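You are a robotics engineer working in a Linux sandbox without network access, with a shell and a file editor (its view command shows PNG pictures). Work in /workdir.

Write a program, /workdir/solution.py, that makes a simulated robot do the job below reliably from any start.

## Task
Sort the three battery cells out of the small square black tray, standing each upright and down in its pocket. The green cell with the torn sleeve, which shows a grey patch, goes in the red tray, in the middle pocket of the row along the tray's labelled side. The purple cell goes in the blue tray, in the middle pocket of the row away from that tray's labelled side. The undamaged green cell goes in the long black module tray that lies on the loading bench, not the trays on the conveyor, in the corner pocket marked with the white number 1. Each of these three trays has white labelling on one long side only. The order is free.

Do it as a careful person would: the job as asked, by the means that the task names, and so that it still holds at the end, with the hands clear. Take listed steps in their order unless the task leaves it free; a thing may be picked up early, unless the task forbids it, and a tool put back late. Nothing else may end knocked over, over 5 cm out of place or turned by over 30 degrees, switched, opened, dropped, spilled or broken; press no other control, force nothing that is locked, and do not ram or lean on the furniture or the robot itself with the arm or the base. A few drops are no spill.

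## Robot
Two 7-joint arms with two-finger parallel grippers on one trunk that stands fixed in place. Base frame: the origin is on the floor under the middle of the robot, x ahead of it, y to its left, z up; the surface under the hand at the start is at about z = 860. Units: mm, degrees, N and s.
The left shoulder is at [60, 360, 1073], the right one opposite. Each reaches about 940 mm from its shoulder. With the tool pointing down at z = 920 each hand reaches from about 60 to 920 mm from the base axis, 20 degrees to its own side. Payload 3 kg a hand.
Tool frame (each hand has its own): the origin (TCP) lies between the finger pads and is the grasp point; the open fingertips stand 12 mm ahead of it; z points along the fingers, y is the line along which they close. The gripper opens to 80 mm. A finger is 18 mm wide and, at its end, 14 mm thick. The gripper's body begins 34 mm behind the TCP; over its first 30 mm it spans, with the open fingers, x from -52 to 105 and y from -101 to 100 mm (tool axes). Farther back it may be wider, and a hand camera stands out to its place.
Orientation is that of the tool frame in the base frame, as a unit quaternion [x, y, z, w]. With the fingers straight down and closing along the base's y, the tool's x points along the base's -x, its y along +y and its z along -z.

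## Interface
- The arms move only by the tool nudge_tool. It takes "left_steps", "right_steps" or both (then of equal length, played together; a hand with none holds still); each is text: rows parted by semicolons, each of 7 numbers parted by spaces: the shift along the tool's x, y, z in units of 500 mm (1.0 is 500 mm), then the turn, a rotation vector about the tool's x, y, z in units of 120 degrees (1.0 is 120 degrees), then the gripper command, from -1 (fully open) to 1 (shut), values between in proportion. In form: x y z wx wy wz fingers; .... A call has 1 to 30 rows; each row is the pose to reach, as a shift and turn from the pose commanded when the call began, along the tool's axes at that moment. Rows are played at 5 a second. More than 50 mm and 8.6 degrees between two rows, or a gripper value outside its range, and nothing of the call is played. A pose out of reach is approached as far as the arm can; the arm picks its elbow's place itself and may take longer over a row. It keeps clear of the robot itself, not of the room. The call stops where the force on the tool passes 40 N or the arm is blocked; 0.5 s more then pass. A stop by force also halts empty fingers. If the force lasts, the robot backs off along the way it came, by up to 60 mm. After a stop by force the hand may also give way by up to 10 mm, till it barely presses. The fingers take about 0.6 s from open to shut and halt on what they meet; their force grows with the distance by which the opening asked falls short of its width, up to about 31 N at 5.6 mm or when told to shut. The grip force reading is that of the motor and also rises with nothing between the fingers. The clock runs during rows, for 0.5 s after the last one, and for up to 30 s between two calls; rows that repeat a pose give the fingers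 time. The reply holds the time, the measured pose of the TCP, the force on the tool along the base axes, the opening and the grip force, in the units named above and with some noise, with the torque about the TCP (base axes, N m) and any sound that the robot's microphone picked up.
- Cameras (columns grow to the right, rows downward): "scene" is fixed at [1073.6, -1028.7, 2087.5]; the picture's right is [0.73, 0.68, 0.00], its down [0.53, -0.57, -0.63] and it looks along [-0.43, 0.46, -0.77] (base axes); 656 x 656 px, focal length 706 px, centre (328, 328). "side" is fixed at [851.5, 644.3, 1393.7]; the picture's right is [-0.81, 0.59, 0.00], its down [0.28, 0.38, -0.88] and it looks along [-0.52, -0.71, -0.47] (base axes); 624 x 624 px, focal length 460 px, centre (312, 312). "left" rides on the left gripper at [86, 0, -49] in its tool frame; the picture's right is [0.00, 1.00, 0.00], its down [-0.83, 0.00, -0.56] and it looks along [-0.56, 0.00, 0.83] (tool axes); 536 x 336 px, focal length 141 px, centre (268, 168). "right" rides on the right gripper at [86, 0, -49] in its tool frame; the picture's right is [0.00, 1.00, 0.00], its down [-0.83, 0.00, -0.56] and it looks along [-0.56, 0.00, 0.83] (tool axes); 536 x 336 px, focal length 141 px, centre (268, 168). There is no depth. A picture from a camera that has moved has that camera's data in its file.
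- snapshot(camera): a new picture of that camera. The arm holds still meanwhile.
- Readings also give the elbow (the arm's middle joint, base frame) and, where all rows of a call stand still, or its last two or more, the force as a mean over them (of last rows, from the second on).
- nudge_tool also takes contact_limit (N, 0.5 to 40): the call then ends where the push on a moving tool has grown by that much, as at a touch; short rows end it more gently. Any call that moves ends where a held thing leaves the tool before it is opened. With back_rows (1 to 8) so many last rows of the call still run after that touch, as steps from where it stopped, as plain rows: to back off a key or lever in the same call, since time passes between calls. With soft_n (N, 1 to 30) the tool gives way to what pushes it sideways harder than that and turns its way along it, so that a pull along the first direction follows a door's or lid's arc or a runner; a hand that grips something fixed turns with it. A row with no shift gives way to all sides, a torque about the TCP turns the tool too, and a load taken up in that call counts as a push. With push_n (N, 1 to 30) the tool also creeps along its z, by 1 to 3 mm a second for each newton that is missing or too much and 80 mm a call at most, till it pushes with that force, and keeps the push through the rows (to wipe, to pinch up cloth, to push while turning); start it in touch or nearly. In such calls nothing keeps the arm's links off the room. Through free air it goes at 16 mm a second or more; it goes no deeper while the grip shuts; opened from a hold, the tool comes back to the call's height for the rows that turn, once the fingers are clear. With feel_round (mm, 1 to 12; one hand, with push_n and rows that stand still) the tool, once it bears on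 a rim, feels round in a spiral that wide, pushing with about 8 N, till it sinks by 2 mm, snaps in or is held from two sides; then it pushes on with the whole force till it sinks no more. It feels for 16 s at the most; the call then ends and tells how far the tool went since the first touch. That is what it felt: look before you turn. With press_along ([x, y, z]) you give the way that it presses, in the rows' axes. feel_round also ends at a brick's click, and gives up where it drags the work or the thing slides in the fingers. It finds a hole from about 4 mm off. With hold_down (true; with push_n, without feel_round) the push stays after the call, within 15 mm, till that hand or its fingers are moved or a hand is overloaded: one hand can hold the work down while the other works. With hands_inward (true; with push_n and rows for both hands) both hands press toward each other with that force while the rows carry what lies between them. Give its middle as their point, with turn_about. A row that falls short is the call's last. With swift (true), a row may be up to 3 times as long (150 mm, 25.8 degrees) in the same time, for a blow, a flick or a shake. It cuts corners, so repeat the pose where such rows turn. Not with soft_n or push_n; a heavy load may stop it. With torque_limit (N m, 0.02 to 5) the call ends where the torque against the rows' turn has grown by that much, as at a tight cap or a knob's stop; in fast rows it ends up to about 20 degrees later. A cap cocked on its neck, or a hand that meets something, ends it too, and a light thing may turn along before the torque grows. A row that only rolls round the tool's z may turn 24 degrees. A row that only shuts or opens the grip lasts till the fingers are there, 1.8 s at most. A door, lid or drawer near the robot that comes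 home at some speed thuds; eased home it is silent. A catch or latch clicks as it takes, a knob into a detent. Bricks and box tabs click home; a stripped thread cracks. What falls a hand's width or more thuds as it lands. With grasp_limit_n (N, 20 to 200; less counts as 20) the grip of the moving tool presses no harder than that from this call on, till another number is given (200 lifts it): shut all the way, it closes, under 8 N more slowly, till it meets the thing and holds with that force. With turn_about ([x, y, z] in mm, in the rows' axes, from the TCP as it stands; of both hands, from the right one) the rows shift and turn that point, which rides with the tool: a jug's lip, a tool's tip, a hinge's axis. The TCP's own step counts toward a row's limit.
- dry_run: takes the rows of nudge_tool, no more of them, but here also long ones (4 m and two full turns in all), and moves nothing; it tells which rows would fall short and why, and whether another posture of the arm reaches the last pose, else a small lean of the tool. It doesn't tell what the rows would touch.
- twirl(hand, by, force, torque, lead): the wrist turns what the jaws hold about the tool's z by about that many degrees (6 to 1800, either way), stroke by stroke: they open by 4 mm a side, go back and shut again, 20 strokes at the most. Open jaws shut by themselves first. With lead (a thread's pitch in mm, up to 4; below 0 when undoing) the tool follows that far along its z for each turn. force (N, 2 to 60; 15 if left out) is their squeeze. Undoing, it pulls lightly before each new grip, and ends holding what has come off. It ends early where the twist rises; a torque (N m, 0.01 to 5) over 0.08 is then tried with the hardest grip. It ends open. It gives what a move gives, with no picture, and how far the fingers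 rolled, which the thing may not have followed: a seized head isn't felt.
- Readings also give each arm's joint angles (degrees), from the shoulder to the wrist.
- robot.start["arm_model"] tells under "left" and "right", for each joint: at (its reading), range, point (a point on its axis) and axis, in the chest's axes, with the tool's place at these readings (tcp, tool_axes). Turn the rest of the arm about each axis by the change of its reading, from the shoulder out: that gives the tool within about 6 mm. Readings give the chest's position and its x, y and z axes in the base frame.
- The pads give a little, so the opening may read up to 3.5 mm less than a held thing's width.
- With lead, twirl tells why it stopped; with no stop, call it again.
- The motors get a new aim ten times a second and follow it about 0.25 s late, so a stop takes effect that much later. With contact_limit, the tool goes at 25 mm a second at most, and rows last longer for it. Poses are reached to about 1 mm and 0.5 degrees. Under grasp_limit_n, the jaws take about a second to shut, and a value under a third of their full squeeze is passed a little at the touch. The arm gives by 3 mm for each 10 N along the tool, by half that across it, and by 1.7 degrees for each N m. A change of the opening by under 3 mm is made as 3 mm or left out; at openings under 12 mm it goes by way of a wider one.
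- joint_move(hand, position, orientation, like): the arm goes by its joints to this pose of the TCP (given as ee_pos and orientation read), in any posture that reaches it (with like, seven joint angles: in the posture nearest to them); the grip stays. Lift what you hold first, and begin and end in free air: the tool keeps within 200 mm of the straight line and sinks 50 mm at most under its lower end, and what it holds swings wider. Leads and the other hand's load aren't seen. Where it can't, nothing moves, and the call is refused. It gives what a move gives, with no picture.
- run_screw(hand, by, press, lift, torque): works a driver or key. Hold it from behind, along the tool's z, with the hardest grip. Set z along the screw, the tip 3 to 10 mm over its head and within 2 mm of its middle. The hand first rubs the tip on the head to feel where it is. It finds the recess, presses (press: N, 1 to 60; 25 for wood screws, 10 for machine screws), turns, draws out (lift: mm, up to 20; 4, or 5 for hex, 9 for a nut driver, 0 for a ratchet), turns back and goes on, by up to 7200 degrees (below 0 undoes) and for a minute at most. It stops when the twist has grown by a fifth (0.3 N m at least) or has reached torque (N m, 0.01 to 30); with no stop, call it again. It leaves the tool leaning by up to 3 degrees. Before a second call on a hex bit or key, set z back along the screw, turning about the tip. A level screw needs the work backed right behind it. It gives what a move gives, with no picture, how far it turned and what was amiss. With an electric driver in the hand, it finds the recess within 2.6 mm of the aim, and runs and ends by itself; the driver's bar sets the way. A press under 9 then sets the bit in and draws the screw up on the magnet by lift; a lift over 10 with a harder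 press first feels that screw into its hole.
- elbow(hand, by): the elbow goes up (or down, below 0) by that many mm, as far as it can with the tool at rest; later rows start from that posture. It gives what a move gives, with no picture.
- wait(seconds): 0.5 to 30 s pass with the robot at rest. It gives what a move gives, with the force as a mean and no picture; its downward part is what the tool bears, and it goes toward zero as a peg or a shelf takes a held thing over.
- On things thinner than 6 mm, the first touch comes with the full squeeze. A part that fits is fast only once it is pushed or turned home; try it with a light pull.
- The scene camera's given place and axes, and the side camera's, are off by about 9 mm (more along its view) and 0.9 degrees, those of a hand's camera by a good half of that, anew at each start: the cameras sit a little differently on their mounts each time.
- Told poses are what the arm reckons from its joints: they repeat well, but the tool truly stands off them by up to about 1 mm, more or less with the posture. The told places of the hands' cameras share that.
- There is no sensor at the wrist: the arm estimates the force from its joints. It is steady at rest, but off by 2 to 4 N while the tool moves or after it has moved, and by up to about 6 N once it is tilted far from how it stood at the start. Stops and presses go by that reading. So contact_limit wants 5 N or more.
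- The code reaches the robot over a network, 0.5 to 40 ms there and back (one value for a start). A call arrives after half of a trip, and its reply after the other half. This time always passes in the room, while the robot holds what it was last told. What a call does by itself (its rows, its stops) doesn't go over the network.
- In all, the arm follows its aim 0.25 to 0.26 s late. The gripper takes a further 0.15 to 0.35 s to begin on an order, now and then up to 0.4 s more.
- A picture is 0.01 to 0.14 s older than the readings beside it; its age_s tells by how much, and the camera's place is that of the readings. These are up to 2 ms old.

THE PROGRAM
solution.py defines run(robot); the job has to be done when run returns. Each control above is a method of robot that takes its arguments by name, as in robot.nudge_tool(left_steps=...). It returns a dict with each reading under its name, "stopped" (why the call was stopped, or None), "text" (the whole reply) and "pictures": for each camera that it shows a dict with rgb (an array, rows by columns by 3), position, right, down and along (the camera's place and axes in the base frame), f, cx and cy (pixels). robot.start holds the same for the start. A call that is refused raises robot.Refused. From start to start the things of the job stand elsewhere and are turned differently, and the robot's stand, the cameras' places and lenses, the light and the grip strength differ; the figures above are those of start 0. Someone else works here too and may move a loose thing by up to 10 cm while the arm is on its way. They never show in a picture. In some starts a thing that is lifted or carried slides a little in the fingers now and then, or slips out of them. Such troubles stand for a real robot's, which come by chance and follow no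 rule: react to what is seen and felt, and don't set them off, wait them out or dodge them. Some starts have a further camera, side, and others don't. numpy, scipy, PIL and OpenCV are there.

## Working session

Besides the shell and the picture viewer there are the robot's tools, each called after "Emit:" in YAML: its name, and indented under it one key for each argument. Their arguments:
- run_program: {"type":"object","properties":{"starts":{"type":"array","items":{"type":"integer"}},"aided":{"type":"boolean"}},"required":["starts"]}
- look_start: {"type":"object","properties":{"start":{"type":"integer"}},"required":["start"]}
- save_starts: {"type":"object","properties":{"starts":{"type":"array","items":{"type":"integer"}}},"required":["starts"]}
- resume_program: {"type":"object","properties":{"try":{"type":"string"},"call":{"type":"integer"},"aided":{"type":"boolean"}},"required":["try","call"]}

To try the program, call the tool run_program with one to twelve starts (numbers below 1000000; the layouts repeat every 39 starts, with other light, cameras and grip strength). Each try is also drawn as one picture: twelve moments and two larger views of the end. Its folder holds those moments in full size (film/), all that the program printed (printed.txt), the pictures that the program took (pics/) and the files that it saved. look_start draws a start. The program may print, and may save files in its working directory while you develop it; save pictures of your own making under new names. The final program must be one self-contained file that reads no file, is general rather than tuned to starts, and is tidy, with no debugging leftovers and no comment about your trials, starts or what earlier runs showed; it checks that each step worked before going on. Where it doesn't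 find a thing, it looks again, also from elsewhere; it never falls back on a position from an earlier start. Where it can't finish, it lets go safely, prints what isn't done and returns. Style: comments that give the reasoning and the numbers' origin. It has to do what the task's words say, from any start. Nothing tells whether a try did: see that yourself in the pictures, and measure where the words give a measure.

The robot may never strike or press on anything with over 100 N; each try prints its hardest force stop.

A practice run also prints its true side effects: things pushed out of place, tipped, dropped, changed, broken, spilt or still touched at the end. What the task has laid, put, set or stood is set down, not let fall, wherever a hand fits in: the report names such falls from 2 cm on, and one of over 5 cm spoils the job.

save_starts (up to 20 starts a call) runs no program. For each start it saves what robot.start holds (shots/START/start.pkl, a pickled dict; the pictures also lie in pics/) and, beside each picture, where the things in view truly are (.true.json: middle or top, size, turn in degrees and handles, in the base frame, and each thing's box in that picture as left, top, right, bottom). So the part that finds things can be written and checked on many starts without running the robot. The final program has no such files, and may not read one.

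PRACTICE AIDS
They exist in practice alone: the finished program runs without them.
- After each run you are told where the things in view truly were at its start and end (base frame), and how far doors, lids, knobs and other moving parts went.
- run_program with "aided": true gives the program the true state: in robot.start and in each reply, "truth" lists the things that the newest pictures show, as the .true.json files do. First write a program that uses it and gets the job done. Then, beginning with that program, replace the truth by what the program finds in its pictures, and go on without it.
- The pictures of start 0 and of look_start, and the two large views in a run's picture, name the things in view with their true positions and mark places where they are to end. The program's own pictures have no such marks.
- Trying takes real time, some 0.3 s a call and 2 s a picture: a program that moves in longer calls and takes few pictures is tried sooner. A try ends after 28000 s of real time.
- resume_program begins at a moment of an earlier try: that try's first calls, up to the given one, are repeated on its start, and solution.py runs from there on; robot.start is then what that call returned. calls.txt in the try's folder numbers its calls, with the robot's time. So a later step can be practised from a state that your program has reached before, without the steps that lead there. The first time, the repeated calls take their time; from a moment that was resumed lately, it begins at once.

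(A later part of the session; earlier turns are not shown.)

```bash
cd /workdir; wc -l src/*.py; cat src/g_job.py
```

```text
   54 src/a_head.py
   85 src/b_view.py
  196 src/c_tray.py
  228 src/d_cell.py
  193 src/e_arm.py
  209 src/f_scene.py
  540 src/g_job.py
 1505 total

# ----------------------------------------------------------------- the job

GRIP_HEIGHT = 44.0      # over the foot: in the deepest pocket, 22 mm, the fingertips stay 10 mm clear
END_GRIP = 22.0         # from the cell's middle: the pads, 18 mm wide, are still wholly on it
CLEARANCE = 15.0        # of a carried cell over the trays
SIDE_OPENING = 44.0     # leaves 13 mm on each side of a cell
TIGHT_OPENING = 26.0    # leaves 4 mm, for a cell that lies close to something
CARRY_SPEED = 60.0      # mm/s, gentle with a damaged cell
EASY_REACH = 455.0      # from the shoulder; within 45 mm of this, the arm can also lay the tool on its side
TRAY_ENDS = [(0, -180), (0, 180)]       # spots on the module tray from over which its end and both sides show
OVERVIEW = BENCH + 320  # from here one picture takes in an arm's half of the bench
LEAN = 21.0             # pitched further with the camera down, the gripper's body meets the bench
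ALL_ROUND = np.arange(-180, 180, 15)
RING = 1.35             # between the ring contrasts of a cell's two ends
SIDEWAYS = 74.0         # the same for a pitch with the camera up, holding a standing cell by its top


def upright_pitch(held):
    """The tool's pitch at which a cell, given in the tool's frame, is upright."""
    return np.degrees(np.arctan2(held.axis[0], -held.axis[2]))


def holding(held, centre, yaw, pitch):
    """The pose of the tool that has the held cell's centre at a place."""
    return Pose(centre - Pose(np.zeros(3), yaw, pitch).place(held.centre), yaw, pitch)


def resting_pitches(held):
    """The pitches at which a held cell can be put down, each with the cell's tilt then, the least tilt first."""
    if abs(held.axis[1]) > 0.7:     # held by its ends, it stays level
        return [(0.0, 90)]
    pitches = [(wrapped(upright_pitch(held) + tilt), abs(tilt)) for tilt in (0, 90, -90, 180)]
    return [(pitch, tilt) for pitch, tilt in pitches if -LEAN <= pitch <= (LEAN if tilt == 90 else SIDEWAYS)]


def clears_bench(held, pitch, opening):
    """Whether, at this pitch, the held cell comes down on the bench before the hand does."""
    pose = Pose(np.zeros(3), 0.0, pitch)
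    return pose.place(held.rims())[:, 2].min() < pose.place(np.concatenate([BODY, *finger_boxes(opening)]))[:, 2].min()


class Sorter:
    """Looks, plans and moves, with one arm at a time."""

    def __init__(self, robot):
        self.robot = robot
        self.arms = [Arm(robot, side) for side in ("left", "right")]
        self.scene = Scene()

    # Getting about

    def clash(self, poses, opening, held=None, spared=None):
        shape = np.concatenate([BODY, *finger_boxes(opening), *([held.rims()] if held else [])])
        return self.scene.clash(np.concatenate([pose.place(shape) for pose in poses]), spared)

    def route(self, arm, goal):
        """Up, across and down to the goal, by the lowest and straightest way that is clear."""
        # From high up, the arm comes down on its way, as it reaches less far up there.
        level = min(max(arm.pose.position[2], goal.position[2]), BENCH + 145)
        across = at_height(turned([0, 1], heading(goal.position - arm.pose.position)), 0.0)
        # A cell is rather carried round things than over them: should it slip, it must not fall far.
        ways = [((30 if arm.held else 1) * rise + abs(aside) / 15, rise, aside, share)
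                for rise in (0, 8, 16, 30, 55, 90, 140) for aside in (0, 50, -50, 100, -100)
                for share in ((0.5, 0.15, 0.85) if aside and arm.held else (0.5,))]
        best = (np.inf, None)
        for cost, rise, aside, share in sorted(ways):
            if cost > best[0]:
                break
            first, last = (pose.raised(max(level + rise - pose.position[2], 0)) for pose in (arm.pose, goal))
            # The arm reaches few places with the tool on its side, so it travels with it near upright.
            start, end = (replace(pose, pitch=min(pose.pitch, LEAN)) for pose in (first, last))
            line = arm.steps([start, end], 10, 8)
            bend = line[int(share * len(line))]
            stops = [first, start, replace(bend, position=bend.position + aside * across), end, last]
            if arm.held and aside and stops[2].position[0] < self.scene.front + 40:
                continue
            cost += arm.strain(first) + arm.strain(last) - arm.strain(arm.pose) - arm.strain(goal) if rise else 0
            cost += self.clash([pose.raised(3 - CLEARANCE) for pose in arm.steps(stops, 12, 8)], arm.width, arm.held)
            if cost < best[0]:
                best = (cost, [*stops, goal])
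        return best[1]

    def go(self, arm, goal):
        arm.move(*self.route(arm, goal), speed=CARRY_SPEED if arm.held else 200.0)

    def park(self, arm, ahead=330.0, aside=260.0):
        """Take a hand high up before its own shoulder, out of the other's way."""
        goal = Pose(at_height(arm.shoulder + [ahead, np.sign(arm.shoulder[1]) * aside, 0], OVERVIEW), 0.0)
        if np.linalg.norm(arm.pose.position - goal.position) > 10:
            self.go(arm, goal)

    def choose(self, options, wanted):
        """Of options (cost, arm, pose, ...), the cheapest that touches nothing known and that the arm reaches."""
        options = sorted((option for option in options if option[0] < 1000), key=lambda option: option[0])
        for cost, arm, pose, *rest in options[:40]:
            note("option", wanted, round(cost, 1), arm.side, pose.position, round(arm.twist(pose)), round(pose.pitch))  #DEV
            self.park(self.arms[arm is self.arms[0]])
            if arm.reaches(pose):
                return arm, pose, *rest
        raise Trouble(f"there is no room or reach to {wanted}")

    def arm_for(self, place):
        """The nearer arm, unless the place is too near for it even with the tool leaning, and the other one gets there."""
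        return min(self.arms, key=lambda arm: arm.distance(place) if arm.distance(place) > 225 else 770)

    # Looking

    def look(self, arms, poses):
        """A picture from the best of some poses, each given with its cost."""
        arm, pose = self.choose([(cost + arm.strain(pose) + self.clash([pose.raised(-CLEARANCE)], arm.width, arm.held),
                                  arm, pose) for arm in arms for cost, pose in poses], "look")
        self.go(arm, pose)
        view = arm.look()
        self.scene.clear_space(view)
        return view

    def look_down(self, arm, place, twists, lowest=145):
        """Pictures of a place from above, with the camera swung round it."""
        bearing = arm.bearing(place)
        twists = sorted(twists, reverse=bool(arm.twist(arm.pose) > 0))
        return [self.look([arm], [((back + rise) / 4, Pose(at_height(place[:2] - turned([back, 0], bearing), BENCH + rise),
                                                           bearing + twist))
                                  for back in (-80, -40, 0, 40, 80, 130) for rise in (lowest, 185, 230)]) for twist in twists]

    def look_from(self, point, side, distance):
        """A picture of a point from about the given side and distance, some 45 degrees from above."""
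        poses = []
        for aside, skew, rise in lattice([0, 25, -25], [0, 35, -35, 70, -70], [1.0, 1.3, 1.7]).reshape(-1, 3):
            camera = point + distance * at_height(turned([1, 0], side + aside), rise)
            yaw = side + aside + 180 + skew
            poses.append((abs(aside) / 3 + abs(skew) / 10 + 40 * rise, Pose(Pose(camera, yaw).place(-CAMERA), yaw)))
        return self.look([self.arm_for(point)], poses)

    def overviews(self):
        """Pictures of the bench from high up, two at a time, from ever other places."""
        for ahead, aside in ((340, 60), (480, -160), (480, 330), (220, -100)):
            views = []
            for arm in self.arms:
                self.park(arm, ahead, aside)
                views.append(arm.look())
            yield views

    def survey(self):
        """Find the trays, and on them how each camera really sits on its hand."""
        views = [arm.view(self.robot.start) for arm in self.arms]
        for more in self.overviews():
            views += more
            missing = self.scene.find_trays(views)
            if not missing:
                break
        else:
            raise Trouble("not found: " + ", ".join(missing))
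        for view in views:
            self.scene.clear_space(view)
        for arm in self.arms:
            self.calibrate(arm)

    def calibrate(self, arm):
        """Measure the camera on the nearest tray that serves; the long one is last, as only its end is in view."""
        module, *small = self.scene.trays
        targets = sorted(((tray, tray.centre) for tray in small), key=lambda target: arm.distance(target[1]))
        targets.append((module, min(module.place(TRAY_ENDS, BENCH), key=arm.distance)))
        for tray, place in targets:
            with suppress(Trouble):
                views = self.look_down(arm, place, [0], 185) + self.look_down(arm, place, (-80, 0, 80), 105)
                mount = self.scene.calibrate(views, tray)
                if mount is not None:
                    note("mount", arm.side, mount)  #DEV
                    arm.mount = mount
                    self.scene.locate(views, tray)
                    return
        raise Trouble(f"the {arm.side} camera could not be measured")

    def locate(self, arm, tray, spot=(0, 0)):
        """Measure a tray from above a spot on it; gives the pictures."""
        for twists in ((-45, 45), (0, 90), (-90, 0)):
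            views = self.look_down(arm, tray.place(spot, tray.top), twists)
            if self.scene.locate(views, tray):
                return views
        raise Trouble(f"the {tray.name} is not where it was")

    def identify_cells(self):
        """Find the three cells, and look round the green ones till one shows its grey patch."""
        square = self.scene.square
        arm, views = self.arm_for(square.centre), []
        for spot in ((0, 0), (40, 40), (-40, -40)):
            views = self.locate(arm, square, spot)
            greens, purples = (standing_cells(views, square, colour) for colour in ("green", "purple"))
            if (len(greens), len(purples)) == (2, 1):
                break
        else:
            raise Trouble("the square tray does not show two green cells and a purple one")
        torn, purple, sound = self.scene.jobs
        (torn.cell, sound.cell), purple.cell = greens, purples[0]
        for _ in range(8):
            shares = np.array([bare_sectors(views, cell) for cell in greens])
            bare = np.sum(shares > 0.4, axis=1)
            note("bare", bare, shares)  #DEV
            if bare.max() >= bare.min() + 5:        # the patch spans up to 18 sectors, a glint one or two
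                torn.cell, sound.cell = greens[bare.argmax()], greens[bare.argmin()]
                return
            promise = ndimage.uniform_filter1d(np.isnan(shares) + 3.0 * (shares > 0.4), 9, axis=1, mode="wrap")
            which, sector = np.unravel_index(promise.argmax(), promise.shape)
            views.append(self.look_from(greens[which].centre, heading(CIRCLE[sector]), 130))
        raise Trouble("neither green cell shows a grey patch")

    def find_labelled_side(self, tray):
        """Look at the long sides and turn the tray's frame so that +x is the labelled one."""
        for vote in (self.number_votes if tray.colour == "black" else self.sticker_votes)(tray):
            if vote:
                tray.yaw += 0 if vote > 0 else 180
                return
        raise Trouble(f"the labelling of the {tray.name} cannot be made out")

    def number_votes(self, tray):
        """From over ever more spots of the module tray, which side shows numbers; 0 while that is not clear."""
        arm, counts = self.arm_for(tray.centre), np.zeros(2)
        ends = sorted(TRAY_ENDS, key=lambda end: abs(arm.distance(tray.place(end, 0)) - EASY_REACH))
        for spot in np.concatenate([np.add(ends, [aside, 0]) for aside in (0, 70, -70)]):
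            with suppress(Trouble):
                for view in self.locate(arm, tray, spot):
                    counts += [count_numbers(view, tray, side) for side in (1, -1)]
                ahead, behind = counts
                note("label", tray.name, int(ahead), int(behind))  #DEV
                yield int(ahead >= 2 * behind + 3) - int(behind >= 2 * ahead + 3)

    def sticker_votes(self, tray):
        """From before each long wall in turn, the nearer first, which side has the stickers; 0 if that is not clear."""
        arm = self.arm_for(tray.centre)
        near = np.sign(tray.local(arm.shoulder)[0]) or 1
        for side, distance in ((near, 130), (-near, 130), (near, 100), (-near, 100)):
            with suppress(Trouble):
                self.locate(arm, tray)
                wall = tray.place([side * tray.size[0] / 2, 0], (BENCH + tray.top) / 2)
                yield side * sticker_vote(self.look_from(wall, tray.yaw + 90 - 90 * side, distance), tray, side)

    def inspect(self, job):
        """Measure the cell from close by, following it if it is off its last place; tell whether it is there."""
        for twists in ((-45, 45), (-75, 15), (-15, 75), (-100, -10), (10, 100)):
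            place = job.cell.centre
            # The arm that is to take the cell measures it best, as its camera's error then cancels.
            arm = self.owner(job) if self.owner(job).distance(place) < 800 else self.arm_for(place)
            views = self.look_down(arm, place, twists)
            for tray in self.scene.trays:
                if tray.covers(place, 40):
                    self.scene.locate(views, tray)
            if self.scene.measure_cell(views, job) and np.linalg.norm((job.cell.centre - place)[:2]) < 50:
                return True
            if not any(self.scene.sightings(view, job) for view in views):
                break
        return False

    def find(self, job):
        """Find the cell wherever it has got to, and which way round it is."""
        expected = job.cell.axis * job.resting
        if not (self.inspect(job) or self.search(job)):
            raise Trouble("it is nowhere to be seen on the bench")
        cell = job.cell
        other_way = replace(cell, axis=-cell.axis)
        if cell.tilt > 75:          # either end may be hidden by a tray, so both are looked at
            turned_over = self.ring_shown(cell, [0]) > self.ring_shown(other_way, [0])
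        elif abs(cell.axis @ expected) > 0.9:
            turned_over = cell.axis @ expected < 0
        else:                       # a cell that falls into a pocket has no room to turn over
            sunk = cell.foot[2] < self.scene.surface(cell.foot) - 8
            turned_over = not sunk and self.ring_shown(cell, [0, 60, -60]) > RING
        job.cell = other_way if turned_over else cell

    def ring_shown(self, cell, asides):
        """The least ring contrast of the cell's head from some sides; glare comes from one side only."""
        side = heading(cell.axis) if cell.tilt > 15 else self.arm_for(cell.centre).bearing(cell.centre) + 180
        contrasts = []
        for aside in asides:
            with suppress(Trouble):
                contrasts.append(ring_contrast(self.look_from(cell.head, side + aside, 85), cell))
        return min(filter(np.isfinite, contrasts), default=RING)

    def search(self, job):
        last = job.cell
        for views in self.overviews():
            job.cell = last
            for place in [place for view in views for place in self.scene.sightings(view, job)[:2]]:
                job.cell = replace(last, centre=place)
                if self.arm_for(place).distance(place) < 900 and self.inspect(job):
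                    return True
        return False

    # Handling

    def owner(self, job):
        return self.arm_for(job.tray.place(job.pocket, BENCH))

    def grasps(self, arm, cell):
        """Poses and openings for taking a cell by its sides or, if it lies, by its ends."""
        standing = abs(cell.axis[2]) > 0.995
        yaws = arm.bearing(cell.centre) + ALL_ROUND if standing else heading(cell.axis) + np.array([0, 180])
        for yaw, pitch, opening in lattice(yaws, range(-20, 71, 10), [SIDE_OPENING, TIGHT_OPENING]).reshape(-1, 3):
            ahead = Pose(cell.centre, yaw, pitch).axes[:, 2]
            slant = ahead @ cell.axis
            if abs(slant) > 0.8:
                yield Pose(cell.centre - np.sign(slant) * (GRIP_HEIGHT - CELL_LENGTH / 2) * cell.axis, yaw, pitch), opening
                continue
            # Across the cell, the pads take it 7 mm short of their middle; so the tips clear what it lies on.
            for shift in np.linspace(-END_GRIP, END_GRIP, 3 if standing else 9):
                yield Pose(cell.centre + shift * cell.axis - 7 * unit(ahead - slant * cell.axis), yaw, pitch), opening
        if abs(cell.axis[2]) < 0.15:
            for yaw, aside in lattice(heading(cell.axis) + np.array([-90, 90]), [0, 4, -4]).reshape(-1, 2):
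                yield Pose(cell.centre + at_height(turned([aside, 0], yaw), 6.0), yaw), FULLY_OPEN

    def ready_to_seat(self, job, arm, held):
        return arm is self.owner(job) and abs(held.axis[1]) < 0.7 and abs(upright_pitch(held)) <= LEAN

    def seatings(self, job, arm, held):
        """Poses, each with its cost, that have a held cell upright and down in its pocket."""
        centre = job.tray.place(job.pocket, job.tray.floor + CELL_LENGTH / 2)
        poses = [holding(held, centre, yaw, upright_pitch(held)) for yaw in arm.pose.yaw + ALL_ROUND]
        return [(arm.strain(pose) + self.clash([pose], SIDE_OPENING, spared=job), pose) for pose in poses]

    def grasp_options(self, job, arm):
        """The arm's grasps after which the cell can be put down; each regrasp that is left to do costs about 200."""
        seat_costs = {}
        for pose, opening in self.grasps(arm, job.cell):
            held = pose.to_tool(job.cell)
            tilts = [tilt for pitch, tilt in resting_pitches(held) if clears_bench(held, pitch, opening)]
            if not tilts:
                continue
            if self.ready_to_seat(job, arm, held):
                lean = round(upright_pitch(held))
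                if lean not in seat_costs:
                    seat_costs[lean] = min(cost for cost, _ in self.seatings(job, arm, held))
                cost = abs(lean) + seat_costs[lean]
            else:
                cost = 300 + 2 * tilts[0] + 50 * (arm is not self.owner(job))
            cost += {SIDE_OPENING: 0, TIGHT_OPENING: 60, FULLY_OPEN: 100}[opening]
            cost += (np.linalg.norm((job.cell.centre - pose.position)[:2]) + abs(pose.pitch)) / 4       # less droop
            yield cost + arm.strain(pose) + self.clash([pose], opening, spared=job), arm, pose, opening

    def pick(self, job):
        """Take the cell and lift it clear of the trays; gives the arm."""
        cell = job.cell
        options = [option for arm in self.arms for option in self.grasp_options(job, arm)]
        arm, pose, opening = self.choose(options, "grasp the cell")
        self.go(arm, pose.raised(cell.rims()[:, 2].max() + 32 - pose.position[2]))
        view = arm.look()
        hull = sleeve_hull(view, cell.colour, view.outline(cell.rims()), self.scene.other_cells(view, job))
        note("confirm", hull is not None and np.median(np.abs(hull_misses(view, hull, cell, self.scene.surface(cell.centre)))))  #DEV
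        if hull is None or np.median(np.abs(hull_misses(view, hull, cell, self.scene.surface(cell.centre)))) > 4:
            raise Trouble("the cell has moved")
        arm.grip(opening)
        if arm.touch(pose.raised(6), 25) or arm.touch(pose) and arm.pose.position[2] > pose.position[2] + 3:
            raise Trouble("the hand has met something on its way to the cell")
        arm.grip(0)
        # The pads give, so the opening reads up to 3.5 mm less than the width.
        if abs(arm.width + 1.5 - (CELL_LENGTH if opening == FULLY_OPEN else 2 * CELL_RADIUS)) > 3:
            raise Trouble("the fingers have not closed on the cell")
        arm.held, job.resting = arm.pose.to_tool(cell), False
        arm.held.centre[1] = 0
        if opening != FULLY_OPEN:       # the pads have squared it up
            arm.held.axis = unit(arm.held.axis * [1, 0, 1])
        arm.move(arm.pose.raised(self.scene.surface(cell.rims(), 5).max() + CLEARANCE - cell.rims()[:, 2].min()),
                 speed=CARRY_SPEED)
        self.check_hold(arm, arm.look())
        if np.linalg.norm(arm.held.centre - pose.to_tool(cell).centre) > CLEARANCE:
            # It has not come clear and hangs by its very end, so it is put back and taken anew.
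            arm.touch(pose)
            self.release(job, arm)
            raise Slip("the cell has slid in the fingers")
        return arm

    def check_hold(self, arm, view):
        """See whether the cell has slid in the fingers. Under 2 mm, the picture is less sure than the grasp."""
        expected = arm.pose.to_base(arm.held)
        if abs(unit(CAMERA) @ arm.held.axis) > 0.8:     # seen end on, its outline tells nothing
            return None
        cell = fit_held_cell(view, expected, arm.pose.position, self.scene.surface(expected.foot))
        if cell is not None:
            note("hold", arm.held.foot, arm.pose.to_tool(cell).foot, round(upright_pitch(arm.pose.to_tool(cell)), 1))  #DEV
            if np.linalg.norm((cell.foot - expected.foot) @ arm.axes[:, ::2]) > 2:
                arm.held = arm.pose.to_tool(cell)
        return cell

    def hover(self, job, arm, leeway):
        """Bring the cell upright over its pocket and measure both in one picture."""
        tray = job.tray
        for _ in range(4):
            def over_pocket(yaw, z):
                return holding(arm.held, tray.place(job.pocket, z + CELL_LENGTH / 2), yaw, upright_pitch(arm.held))

            _, pose = self.choose([(cost + abs(wrapped(pose.yaw - arm.pose.yaw)) / 8, arm, pose)
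                                   for cost, pose in self.seatings(job, arm, arm.held)], "set the cell in")
            self.go(arm, over_pocket(pose.yaw, tray.top + CLEARANCE))
            view = arm.look()
            cell = self.check_hold(arm, view)
            if not self.scene.refine(view, tray, job.pocket, leeway):
                self.locate(arm, tray, job.pocket)
                continue
            aim = over_pocket(pose.yaw, tray.top + 4)
            if np.linalg.norm((aim.position - arm.pose.position)[:2]) < 4:
                if cell is not None:
                    # Sideways the cell shows the camera's own error, which the pocket shares.
                    aim.position -= arm.axes[:, 1] * (arm.pose.to_tool(cell).foot[1] - arm.held.foot[1])
                return aim
        raise Trouble("the cell could not be lined up with its pocket")

    def seat(self, job, arm):
        """Lower the cell into its pocket, and let go only once it is seen to be down."""
        tray = job.tray
        for leeway in (4, 8, 8):        # feeling for the pocket may drag the tray a little
            aim = self.hover(job, arm, leeway)
            arm.move(aim, speed=CARRY_SPEED)
            arm.touch(aim.raised(tray.floor - tray.top - 4 - 3))
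            note("touch", arm.pose.to_base(arm.held).foot[2] - tray.floor)  #DEV
            if arm.pose.to_base(arm.held).foot[2] > tray.floor + 4:
                arm.feel_for_pocket()
            self.check_hold(arm, arm.look())
            if arm.pose.to_base(arm.held).foot[2] < tray.floor + 4:
                self.release(job, arm)
                return
            arm.move(arm.pose.raised(CLEARANCE), speed=CARRY_SPEED)
        raise Trouble("the cell does not go into its pocket")

    def set_down(self, job, arm):
        """Put the cell on the bare bench, as near upright as the grasp allows, where it is easy to take again."""
        held = arm.held
        spots, rooms = self.scene.free_spots()
        costs = np.linalg.norm(spots - arm.pose.position[:2], axis=1) / 15 + np.maximum(100 - rooms, 0) / 2
        costs += np.maximum(np.abs(arm.distance(spots) - EASY_REACH) - 45, 0)
        costs += np.maximum(self.owner(job).distance(spots) - 700, 0)
        for pitch, tilt in [*resting_pitches(held), (arm.pose.pitch, None)]:
            if tilt is not None and not clears_bench(held, pitch, arm.width + 26):
                continue
            height = BENCH - Pose(np.zeros(3), 0.0, pitch).place(held.rims() - held.centre)[:, 2].min()
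            options = []
            for index in np.argsort(costs)[:60]:
                for twist in ALL_ROUND:
                    pose = holding(held, at_height(spots[index], height), arm.bearing(spots[index]) + twist, pitch)
                    cost = costs[index] + arm.strain(pose) + self.clash([pose.raised(2)], arm.width + 26)
                    options.append((cost + (self.awkwardness(arm, pose.to_base(held)) if tilt == 90 else 0), arm, pose))
            try:
                _, pose = self.choose(options, "put the cell down")
            except Trouble:
                continue
            self.go(arm, pose.raised(CLEARANCE))
            # A standing cell may have slid up in the fingers; a lying one is 3 mm under their tips.
            if arm.touch(pose.raised(-6 if tilt == 90 else -15), 7):
                self.release(job, arm)
                return
            self.scene.strike_out(pose.to_base(held).centre)
            arm.move(pose.raised(CLEARANCE), speed=CARRY_SPEED)
            raise Trouble("the bench was not felt under the cell")
        raise Trouble("there is no place to put the cell down")

    def awkwardness(self, arm, cell):
        """A cost for the two poses that stand a lying cell up: taking it by its head, and pitching a quarter turn."""
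        yaw = heading(cell.axis) + 180
        poses = [Pose(cell.centre + END_GRIP * cell.axis + 8 * UP, yaw, -20.0), Pose(cell.centre + 50 * UP, yaw, 70.0)]
        return min(sum(map(arm.strain, poses)) + 3 * max(abs(arm.twist(poses[1])) - 40, 0)
                   + self.clash(poses, SIDE_OPENING), 500)

    def release(self, job, arm):
        """Open the fingers and draw them straight up, till their tips are clear of a cell that stands on a tray."""
        if arm.held:
            job.cell, job.resting, arm.held = arm.pose.to_base(arm.held), True, None
        arm.grip(min(max(arm.width + 14, SIDE_OPENING), FULLY_OPEN))
        arm.move(arm.pose.raised(np.clip(BENCH + 115 - arm.pose.position[2], 10, APPROACH)), speed=100)
        arm.grip(FULLY_OPEN)

    def free_hands(self, job):
        """After trouble, put down what is held and get the hands clear."""
        for arm in self.arms:
            if arm.held:
                with suppress(Trouble):
                    self.set_down(job, arm)
            if arm.held:
                with suppress(Trouble):
                    arm.touch(arm.pose.raised(BENCH - arm.pose.position[2]))
            if arm.opening < FULLY_OPEN:
                if not job.resting:
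                    job.cell = replace(job.cell, centre=arm.pose.position)
                with suppress(Trouble):
                    self.release(job, arm)

    def rest_arms(self):
        """Park both arms and take out of them whatever twisted posture they have got into."""
        for arm in self.arms:
            with suppress(Trouble):
                self.park(arm)
                arm.unwind()

    def sort(self, job):
        """Look, act and look again, till the cell is seen upright and down in its pocket."""
        self.find_labelled_side(job.tray)
        if job.tray.colour == "black":      # its pocket may be at the end that has not been looked at
            self.locate(self.owner(job), job.tray, job.pocket)
        troubles = Counter()
        for _ in range(60):     # a cell that has fallen on its head takes five rounds, and it may fall again
            try:
                self.find(job)
                if job.done:
                    return
                arm = self.pick(job)
                if self.ready_to_seat(job, arm, arm.held):
                    self.seat(job, arm)
                else:
                    self.set_down(job, arm)
            except Trouble as trouble:
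                self.free_hands(job)
                if not isinstance(trouble, Slip):
                    self.rest_arms()
                    troubles[str(trouble)] += 1
                    if troubles[str(trouble)] == 5:
                        raise
                print(f"{job.name}: {trouble}; looking again")
        raise Trouble("too many tries")

    def attempt(self, step, *arguments):
        """Carry out a step, and once more from rest if it fails; gives the trouble that is left, if any."""
        for _ in range(2):
            try:
                step(*arguments)
                return None
            except Trouble as error:
                trouble = error
                self.rest_arms()
        return trouble


def run(robot):
    sorter = Sorter(robot)
    trouble = sorter.attempt(sorter.survey) or sorter.attempt(sorter.identify_cells)
    if trouble:
        print(f"No cell is sorted: {trouble}")
        return
    for job in sorter.scene.jobs:
        trouble = sorter.attempt(sorter.sort, job)
        print(f"Not done: the {job.name}: {trouble}" if trouble else f"The {job.name} stands in the {job.tray.name}.")
    for arm in sorter.arms:
        with suppress(Trouble):
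            sorter.park(arm)
```

```bash
cd /workdir; cat src/a_head.py src/e_arm.py; cat dev/ed.py dev/build.py dev/replay.py dev/droptest.py
```

```text
"""Sort three battery cells from the square black tray into their pockets.

Lengths are in mm, angles in degrees, places in the robot's base frame.
"""
from collections import Counter
from contextlib import suppress
from dataclasses import dataclass, field, replace

import cv2
import numpy as np
from scipy import ndimage
from scipy.optimize import least_squares
from scipy.spatial.transform import Rotation

BENCH = 860.0                        # height of the bench, from the robot's description
UP = np.array([0.0, 0.0, 1.0])
CELL_RADIUS, CELL_LENGTH = 9.15, 65.0  # a sleeved cell of the 18650 size


class Trouble(Exception):
    """A step has not worked; the text says which."""


class Slip(Trouble):
    """A cell has slipped out of the fingers. That comes by chance, so it is worth many more tries."""


def unit(vector):
    return vector / np.linalg.norm(vector, axis=-1, keepdims=True)


def wrapped(angle, period=360.0):
    return (angle + period / 2) % period - period / 2


def heading(vector):
    return np.degrees(np.arctan2(vector[1], vector[0]))


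def turned(points, yaw):
    """Points of the plane, turned about the origin."""
    c, s = np.cos(np.radians(yaw)), np.sin(np.radians(yaw))
    return np.asarray(points, float) @ np.array([[c, s], [-s, c]])


def at_height(points, z):
    points = np.asarray(points, float)[..., :2]
    return np.concatenate([points, np.full(points.shape[:-1] + (1,), z)], axis=-1)


def lattice(*axes):
    return np.stack(np.meshgrid(*axes, indexing="ij"), axis=-1).astype(float)



# -------------------------------------------------------------------- arms

FULLY_OPEN = 80.0
APPROACH = 45.0                             # from this far over a grasp, the fingertips are 12 mm clear of the cell
CAMERA = np.array([86.0, 0.0, -49.0])       # in the tool's frame
INNER_REACH = 320.0                         # nearer the shoulder than this, the elbow is folded tight


@dataclass(eq=False)
class Pose:
    """A pose of the tool with its fingers closing along a level line.

    At yaw 0 the camera is on the robot's side of the tool; pitch raises the camera's side.
    """
    position: np.ndarray
    yaw: float
    pitch: float = 0.0

    @property
    def axes(self):
        return Rotation.from_euler("ZY", [self.yaw, 180 + self.pitch], degrees=True).as_matrix()

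    def place(self, points):
        return self.position + points @ self.axes.T

    def raised(self, by):
        return replace(self, position=self.position + by * UP)

    def to_base(self, cell):
        return replace(cell, centre=self.place(cell.centre), axis=self.axes @ cell.axis)

    def to_tool(self, cell):
        return replace(cell, centre=(cell.centre - self.position) @ self.axes, axis=cell.axis @ self.axes)


def finger_boxes(opening):
    """Corners of each finger's tip and of its shank, which spreads toward the gripper's body."""
    tip = [(0, 12), (14, 12), (14, -10), (0, -10)]
    shank = [(8, -10), (16, -10), (32, -40), (8, -40)]
    return [np.array([[x, side * (opening / 2 + y), z] for x in (-9, 0, 9) for y, z in part])
            for side in (-1, 1) for part in (tip, shank)]


# The underside of the gripper's body with the camera, as described, and a generous wrist behind it.
BODY = np.concatenate([lattice(np.linspace(-52, 105, 12), np.linspace(-101, 101, 15), [-34]).reshape(-1, 3),
                       *(at_height(55 * CIRCLE[::2], z) for z in range(-64, -260, -30))])


class Arm:
    """One arm with its gripper and camera."""

    def __init__(self, robot, side):
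        self.robot, self.side = robot, side
        model = robot.start["arm_model"][side]
        self.shoulder = np.add(robot.start["chest position"], model["point"][0])
        self.twist_range = np.sort(np.multiply(model["range"][6], np.sign(model["axis"][6][2])))
        self.easy_posture = model["at"]
        self.opening = FULLY_OPEN
        self.held = None            # the cell between the fingers, in the tool's frame
        self.mount = np.zeros(6)
        self.read(robot.start)
        # The hand starts over the bench, which is the light part of what lies under it.
        picture = robot.start["pictures"][side]
        raw = View(picture, 1.0, self.mount)
        under = raw.rgb[np.all(np.abs(raw.ground() - self.pose.position)[..., :2] < [80, 200], axis=-1)]
        light = under.mean(axis=1)
        self.white = np.median(under[light > 0.7 * np.percentile(light, 90)], axis=0)

    def read(self, reply):
        self.stopped = reply["stopped"]
        self.width = reply[f"{self.side}_grip_width"]
        self.axes = Rotation.from_quat(reply[f"{self.side}_orientation"]).as_matrix()
        self.pose = Pose(np.array(reply[f"{self.side}_ee_pos"], float), heading(self.axes[:, 1]) - 90,
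                         np.degrees(np.arctan2(self.axes[2, 0], -self.axes[2, 2])))
        # On a cell the fingers stay 17 mm apart or more, and squeeze with 20 N or more.
        if self.held and (self.width < 14 or reply[f"{self.side}_grip_force"] < 5):
            self.held = None
            raise Slip("the cell has left the fingers")

    def bearing(self, place):
        return heading(place[:2] - self.shoulder[:2])

    def distance(self, place):
        return np.linalg.norm(place[..., :2] - self.shoulder[:2], axis=-1)

    def twist(self, pose):
        """About the angle that the last joint needs for the pose."""
        middle = self.twist_range.mean()
        return middle + wrapped(pose.yaw - self.bearing(pose.position) - middle)

    def strain(self, pose):
        """A cost for poses near the arm's limits, which spares dry runs of hopeless ones.

        By the arm's model, the wrist is 210 mm behind the TCP, and with the tool upright the
        forearm ends 88 mm short of it. That end gets from 212 to 719 mm from the shoulder.
        Within about 240 mm, the hand comes close to the arm's own base.
        """
        twist = self.twist(pose)
        lying = np.clip((pose.pitch - 20) / 55, 0, 1)
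        wrist = pose.place(np.array([0.0, 0.0, -210.0]))
        span = np.hypot(self.distance(wrist) - 88 * (1 - lying), wrist[2] - self.shoulder[2])
        stretch, fold = max(span - 702, 0), max(230 - span, 0) + max(260 - self.distance(pose.position), 0)
        overturn = max(self.twist_range[0] + 15 - twist, twist - self.twist_range[1] + 15, 0)
        return abs(twist) * (0.1 + 0.3 * lying) + 3 * stretch + 2 * fold + 10 * overturn

    def steps(self, route, shift, turn):
        """Poses along a route, bent outward where it would pass too near the shoulder.

        The wrist turns the way that its range allows.
        """
        stops = [np.r_[pose.position, self.bearing(pose.position) + self.twist(pose), pose.pitch] for pose in route]
        poses = [route[0]]
        for start, end in zip(stops, stops[1:]):
            line = np.linspace(start, end, 50)
            distances = self.distance(line)
            lack = np.maximum(np.linspace(*np.minimum(distances[[0, -1]], INNER_REACH), len(line)) - distances, 0)
            line[:, :2] += lack[:, None] * unit(line[:, :2] - self.shoulder[:2])
            shifts, turns = (np.linalg.norm(np.diff(part, axis=0), axis=1) for part in (line[:, :3], line[:, 3:]))
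            progress = np.r_[0, np.cumsum(np.maximum(shifts / shift, turns / turn))]
            marks = np.linspace(0, progress[-1], int(np.ceil(progress[-1])) + 1)[1:]
            poses += [Pose(values[:3], *values[3:])
                      for values in np.column_stack([np.interp(marks, progress, column) for column in line.T])]
        return poses

    def rows(self, poses):
        rows, turn = [], np.zeros(3)
        for pose in poses:
            # Past half a turn, the rotation vector has to go on growing rather than flip over.
            short = Rotation.from_matrix(self.axes.T @ pose.axes).as_rotvec(degrees=True)
            turn = short - 360 * unit(short) if np.linalg.norm(short - turn) > 180 else short
            rows.append([*(pose.position - self.pose.position) @ self.axes / 500, *turn / 120,
                         1 - 2 * self.opening / FULLY_OPEN])
        return {f"{self.side}_steps": "; ".join(" ".join(f"{value:.6f}" for value in row) for row in rows)}

    def still_rows(self, count):
        return {f"{self.side}_steps": "; ".join([f"0 0 0 0 0 0 {1 - 2 * self.opening / FULLY_OPEN:.3f}"] * count)}

    def ask(self, control, **arguments):
        try:
            return getattr(self.robot, control)(**arguments)
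        except self.robot.Refused as refusal:
            raise Trouble(f"{control} was refused: {refusal}") from refusal

    def reaches(self, goal):
        above = goal.raised(APPROACH)
        poses = self.steps([self.pose, replace(above, pitch=min(goal.pitch, 20)), above, goal], 150, 40)[1:]
        return "every row is in reach" in self.ask("dry_run", **self.rows(poses))["text"]

    def move(self, *route, speed=200.0, **options):
        """Follow the route; tell whether a contact_limit among the options has ended it early."""
        poses = self.steps([self.pose, *route], speed / 5, 8.0)[1:]     # 5 rows a second, each within 8.6 degrees
        while poses:
            batch, poses = poses[:22], poses[22:]       # 22 rows stay under half a turn
            self.read(self.ask("nudge_tool", **self.rows(batch), **options))
            if self.stopped and "contact_limit" in options:
                return True
            if self.stopped:
                raise Trouble(f"the {self.side} arm was stopped: {self.stopped}")
            if np.linalg.norm(self.pose.position - batch[-1].position) > 8:
                raise Trouble(f"the {self.side} arm has fallen short")
        return False

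    def unwind(self):
        """Bring the joints back near the posture that they began in; the hand has to be in free air."""
        self.read(self.ask("joint_move", hand=self.side, position=self.pose.position.tolist(), like=self.easy_posture,
                           orientation=Rotation.from_matrix(self.axes).as_quat().tolist()))

    def touch(self, goal, speed=10.0):
        """Creep to the goal or till something is met. 7 N is just over the force reading's error."""
        return self.move(goal, speed=speed, contact_limit=7)

    def feel_for_pocket(self):
        """Spiral on the rim till the held cell sinks, then press it down lightly."""
        self.read(self.ask("nudge_tool", **self.still_rows(12), push_n=10, feel_round=4,
                           press_along=(-UP @ self.axes).tolist()))

    def grip(self, opening):
        self.opening = opening
        self.read(self.ask("nudge_tool", **self.still_rows(2)))

    def look(self):
        """A picture from where the hand has come to rest, with the gripper masked out."""
        self.read(self.ask("wait", seconds=0.5))
        return self.view(self.ask("snapshot", camera=self.side))

    def view(self, reply):
        view = View(reply["pictures"][self.side], self.white, self.mount)
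        for box in finger_boxes(self.width):
            view.seen[view.outline(self.pose.place(box), 7)] = 0
        view.seen[int(view.project(self.pose.place(np.array([0.0, 0.0, -24.0])))[1]):] = 0
        return view

def edit(name,*pairs):
    import glob
    p=glob.glob(f'/workdir/src/{name}*.py')[0]; s=open(p).read()
    for a,b in zip(pairs[::2],pairs[1::2]):
        if isinstance(a,tuple):
            i=s.index(a[0]); j=s.index(a[1],i+1) if a[1] else len(s); s=s[:i]+b+s[j:]
        else:
            assert s.count(a)==1,(s.count(a),a); s=s.replace(a,b)
    open(p,'w').write(s)
import sys, glob
src=''.join(open(f).read() for f in sorted(glob.glob('/workdir/src/*.py')))
if sys.argv[1]=='final':
    src=''.join(l for l in src.splitlines(True) if '#DEV' not in l)
else:
    src+=open('/workdir/dev/harness.py').read()
    for x in sys.argv[2:]: src+=open(f'/workdir/dev/{x}.py').read()
compile(src,'s','exec')
open('/workdir/solution.py','w').write(src); print(len(src.splitlines()),'lines')
from off import *
import sys
class Done(BaseException): pass
class Fake:
    def __init__(s,log,upto): s.log=log; s.i=0; s.start=log[0][2]; s.upto=upto
    def __getattr__(s,name):
        def call(**kw):
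            s.i+=1
            if s.i>s.upto or s.i>=len(s.log): raise Done
            assert s.log[s.i][0]==name,(s.i,name,s.log[s.i][0]); return s.log[s.i][2]
        return call
def replay(run,upto):
    log=pickle.load(open(glob.glob(f'/workdir/runs/{run}')[0]+'/log.pkl','rb'))
    keep=[]; init=S.Sorter.__init__
    def i2(s,r): init(s,r); keep.append(s)
    S.Sorter.__init__=i2; S.note=lambda *a:None
    try: S.run(Fake(log,upto))
    except Done: pass
    S.Sorter.__init__=init
    return keep[0]
def cmap(sc):
    im=cv2.applyColorMap(np.clip((sc.clutter-860)*1.2,0,255).astype(np.uint8),cv2.COLORMAP_TURBO)[...,::-1].copy()
    im[(sc.bare>0)&(sc.clutter<=860)]=200; im[(sc.surface(sc.places)>860)&(sc.clutter<=860)]=100
    return cv2.resize(im[::-1,::-1],None,fx=3,fy=3,interpolation=0)
if __name__=='__main__':
    save(grid([cmap(replay(sys.argv[1],int(n)).scene) for n in sys.argv[2:]],1))


# ---- DROP TEST: open the fingers once somewhere along each cell's first carry
_seat = Sorter.seat; _dropped = set(); _rng = None; _ends = []
def seat(self, job, arm):
    global _rng
    if _rng is None: _rng = np.random.default_rng(int(abs(self.robot.start['left_ee_pos'][0] * 1000 + self.robot.start['pictures']['left']['rgb'].sum())))
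    if job.name not in _dropped:
        _dropped.add(job.name)
        goal = holding(arm.held, job.tray.place(job.pocket, job.tray.top + CLEARANCE + CELL_LENGTH / 2), arm.pose.yaw, arm.pose.pitch)
        poses = arm.steps([arm.pose, *self.route(arm, goal)], 12, 8)
        k = max(3, int(len(poses) * _rng.uniform(0.05, 1.0)))
        arm.move(*poses[:k - 1], speed=100)
        arm.opening = 24
        note('DROP', poses[k - 1].position)
        arm.move(*poses[k - 1:k + 3], speed=60)
        arm.grip(24)
    return _seat(self, job, arm)
Sorter.seat = seat
```

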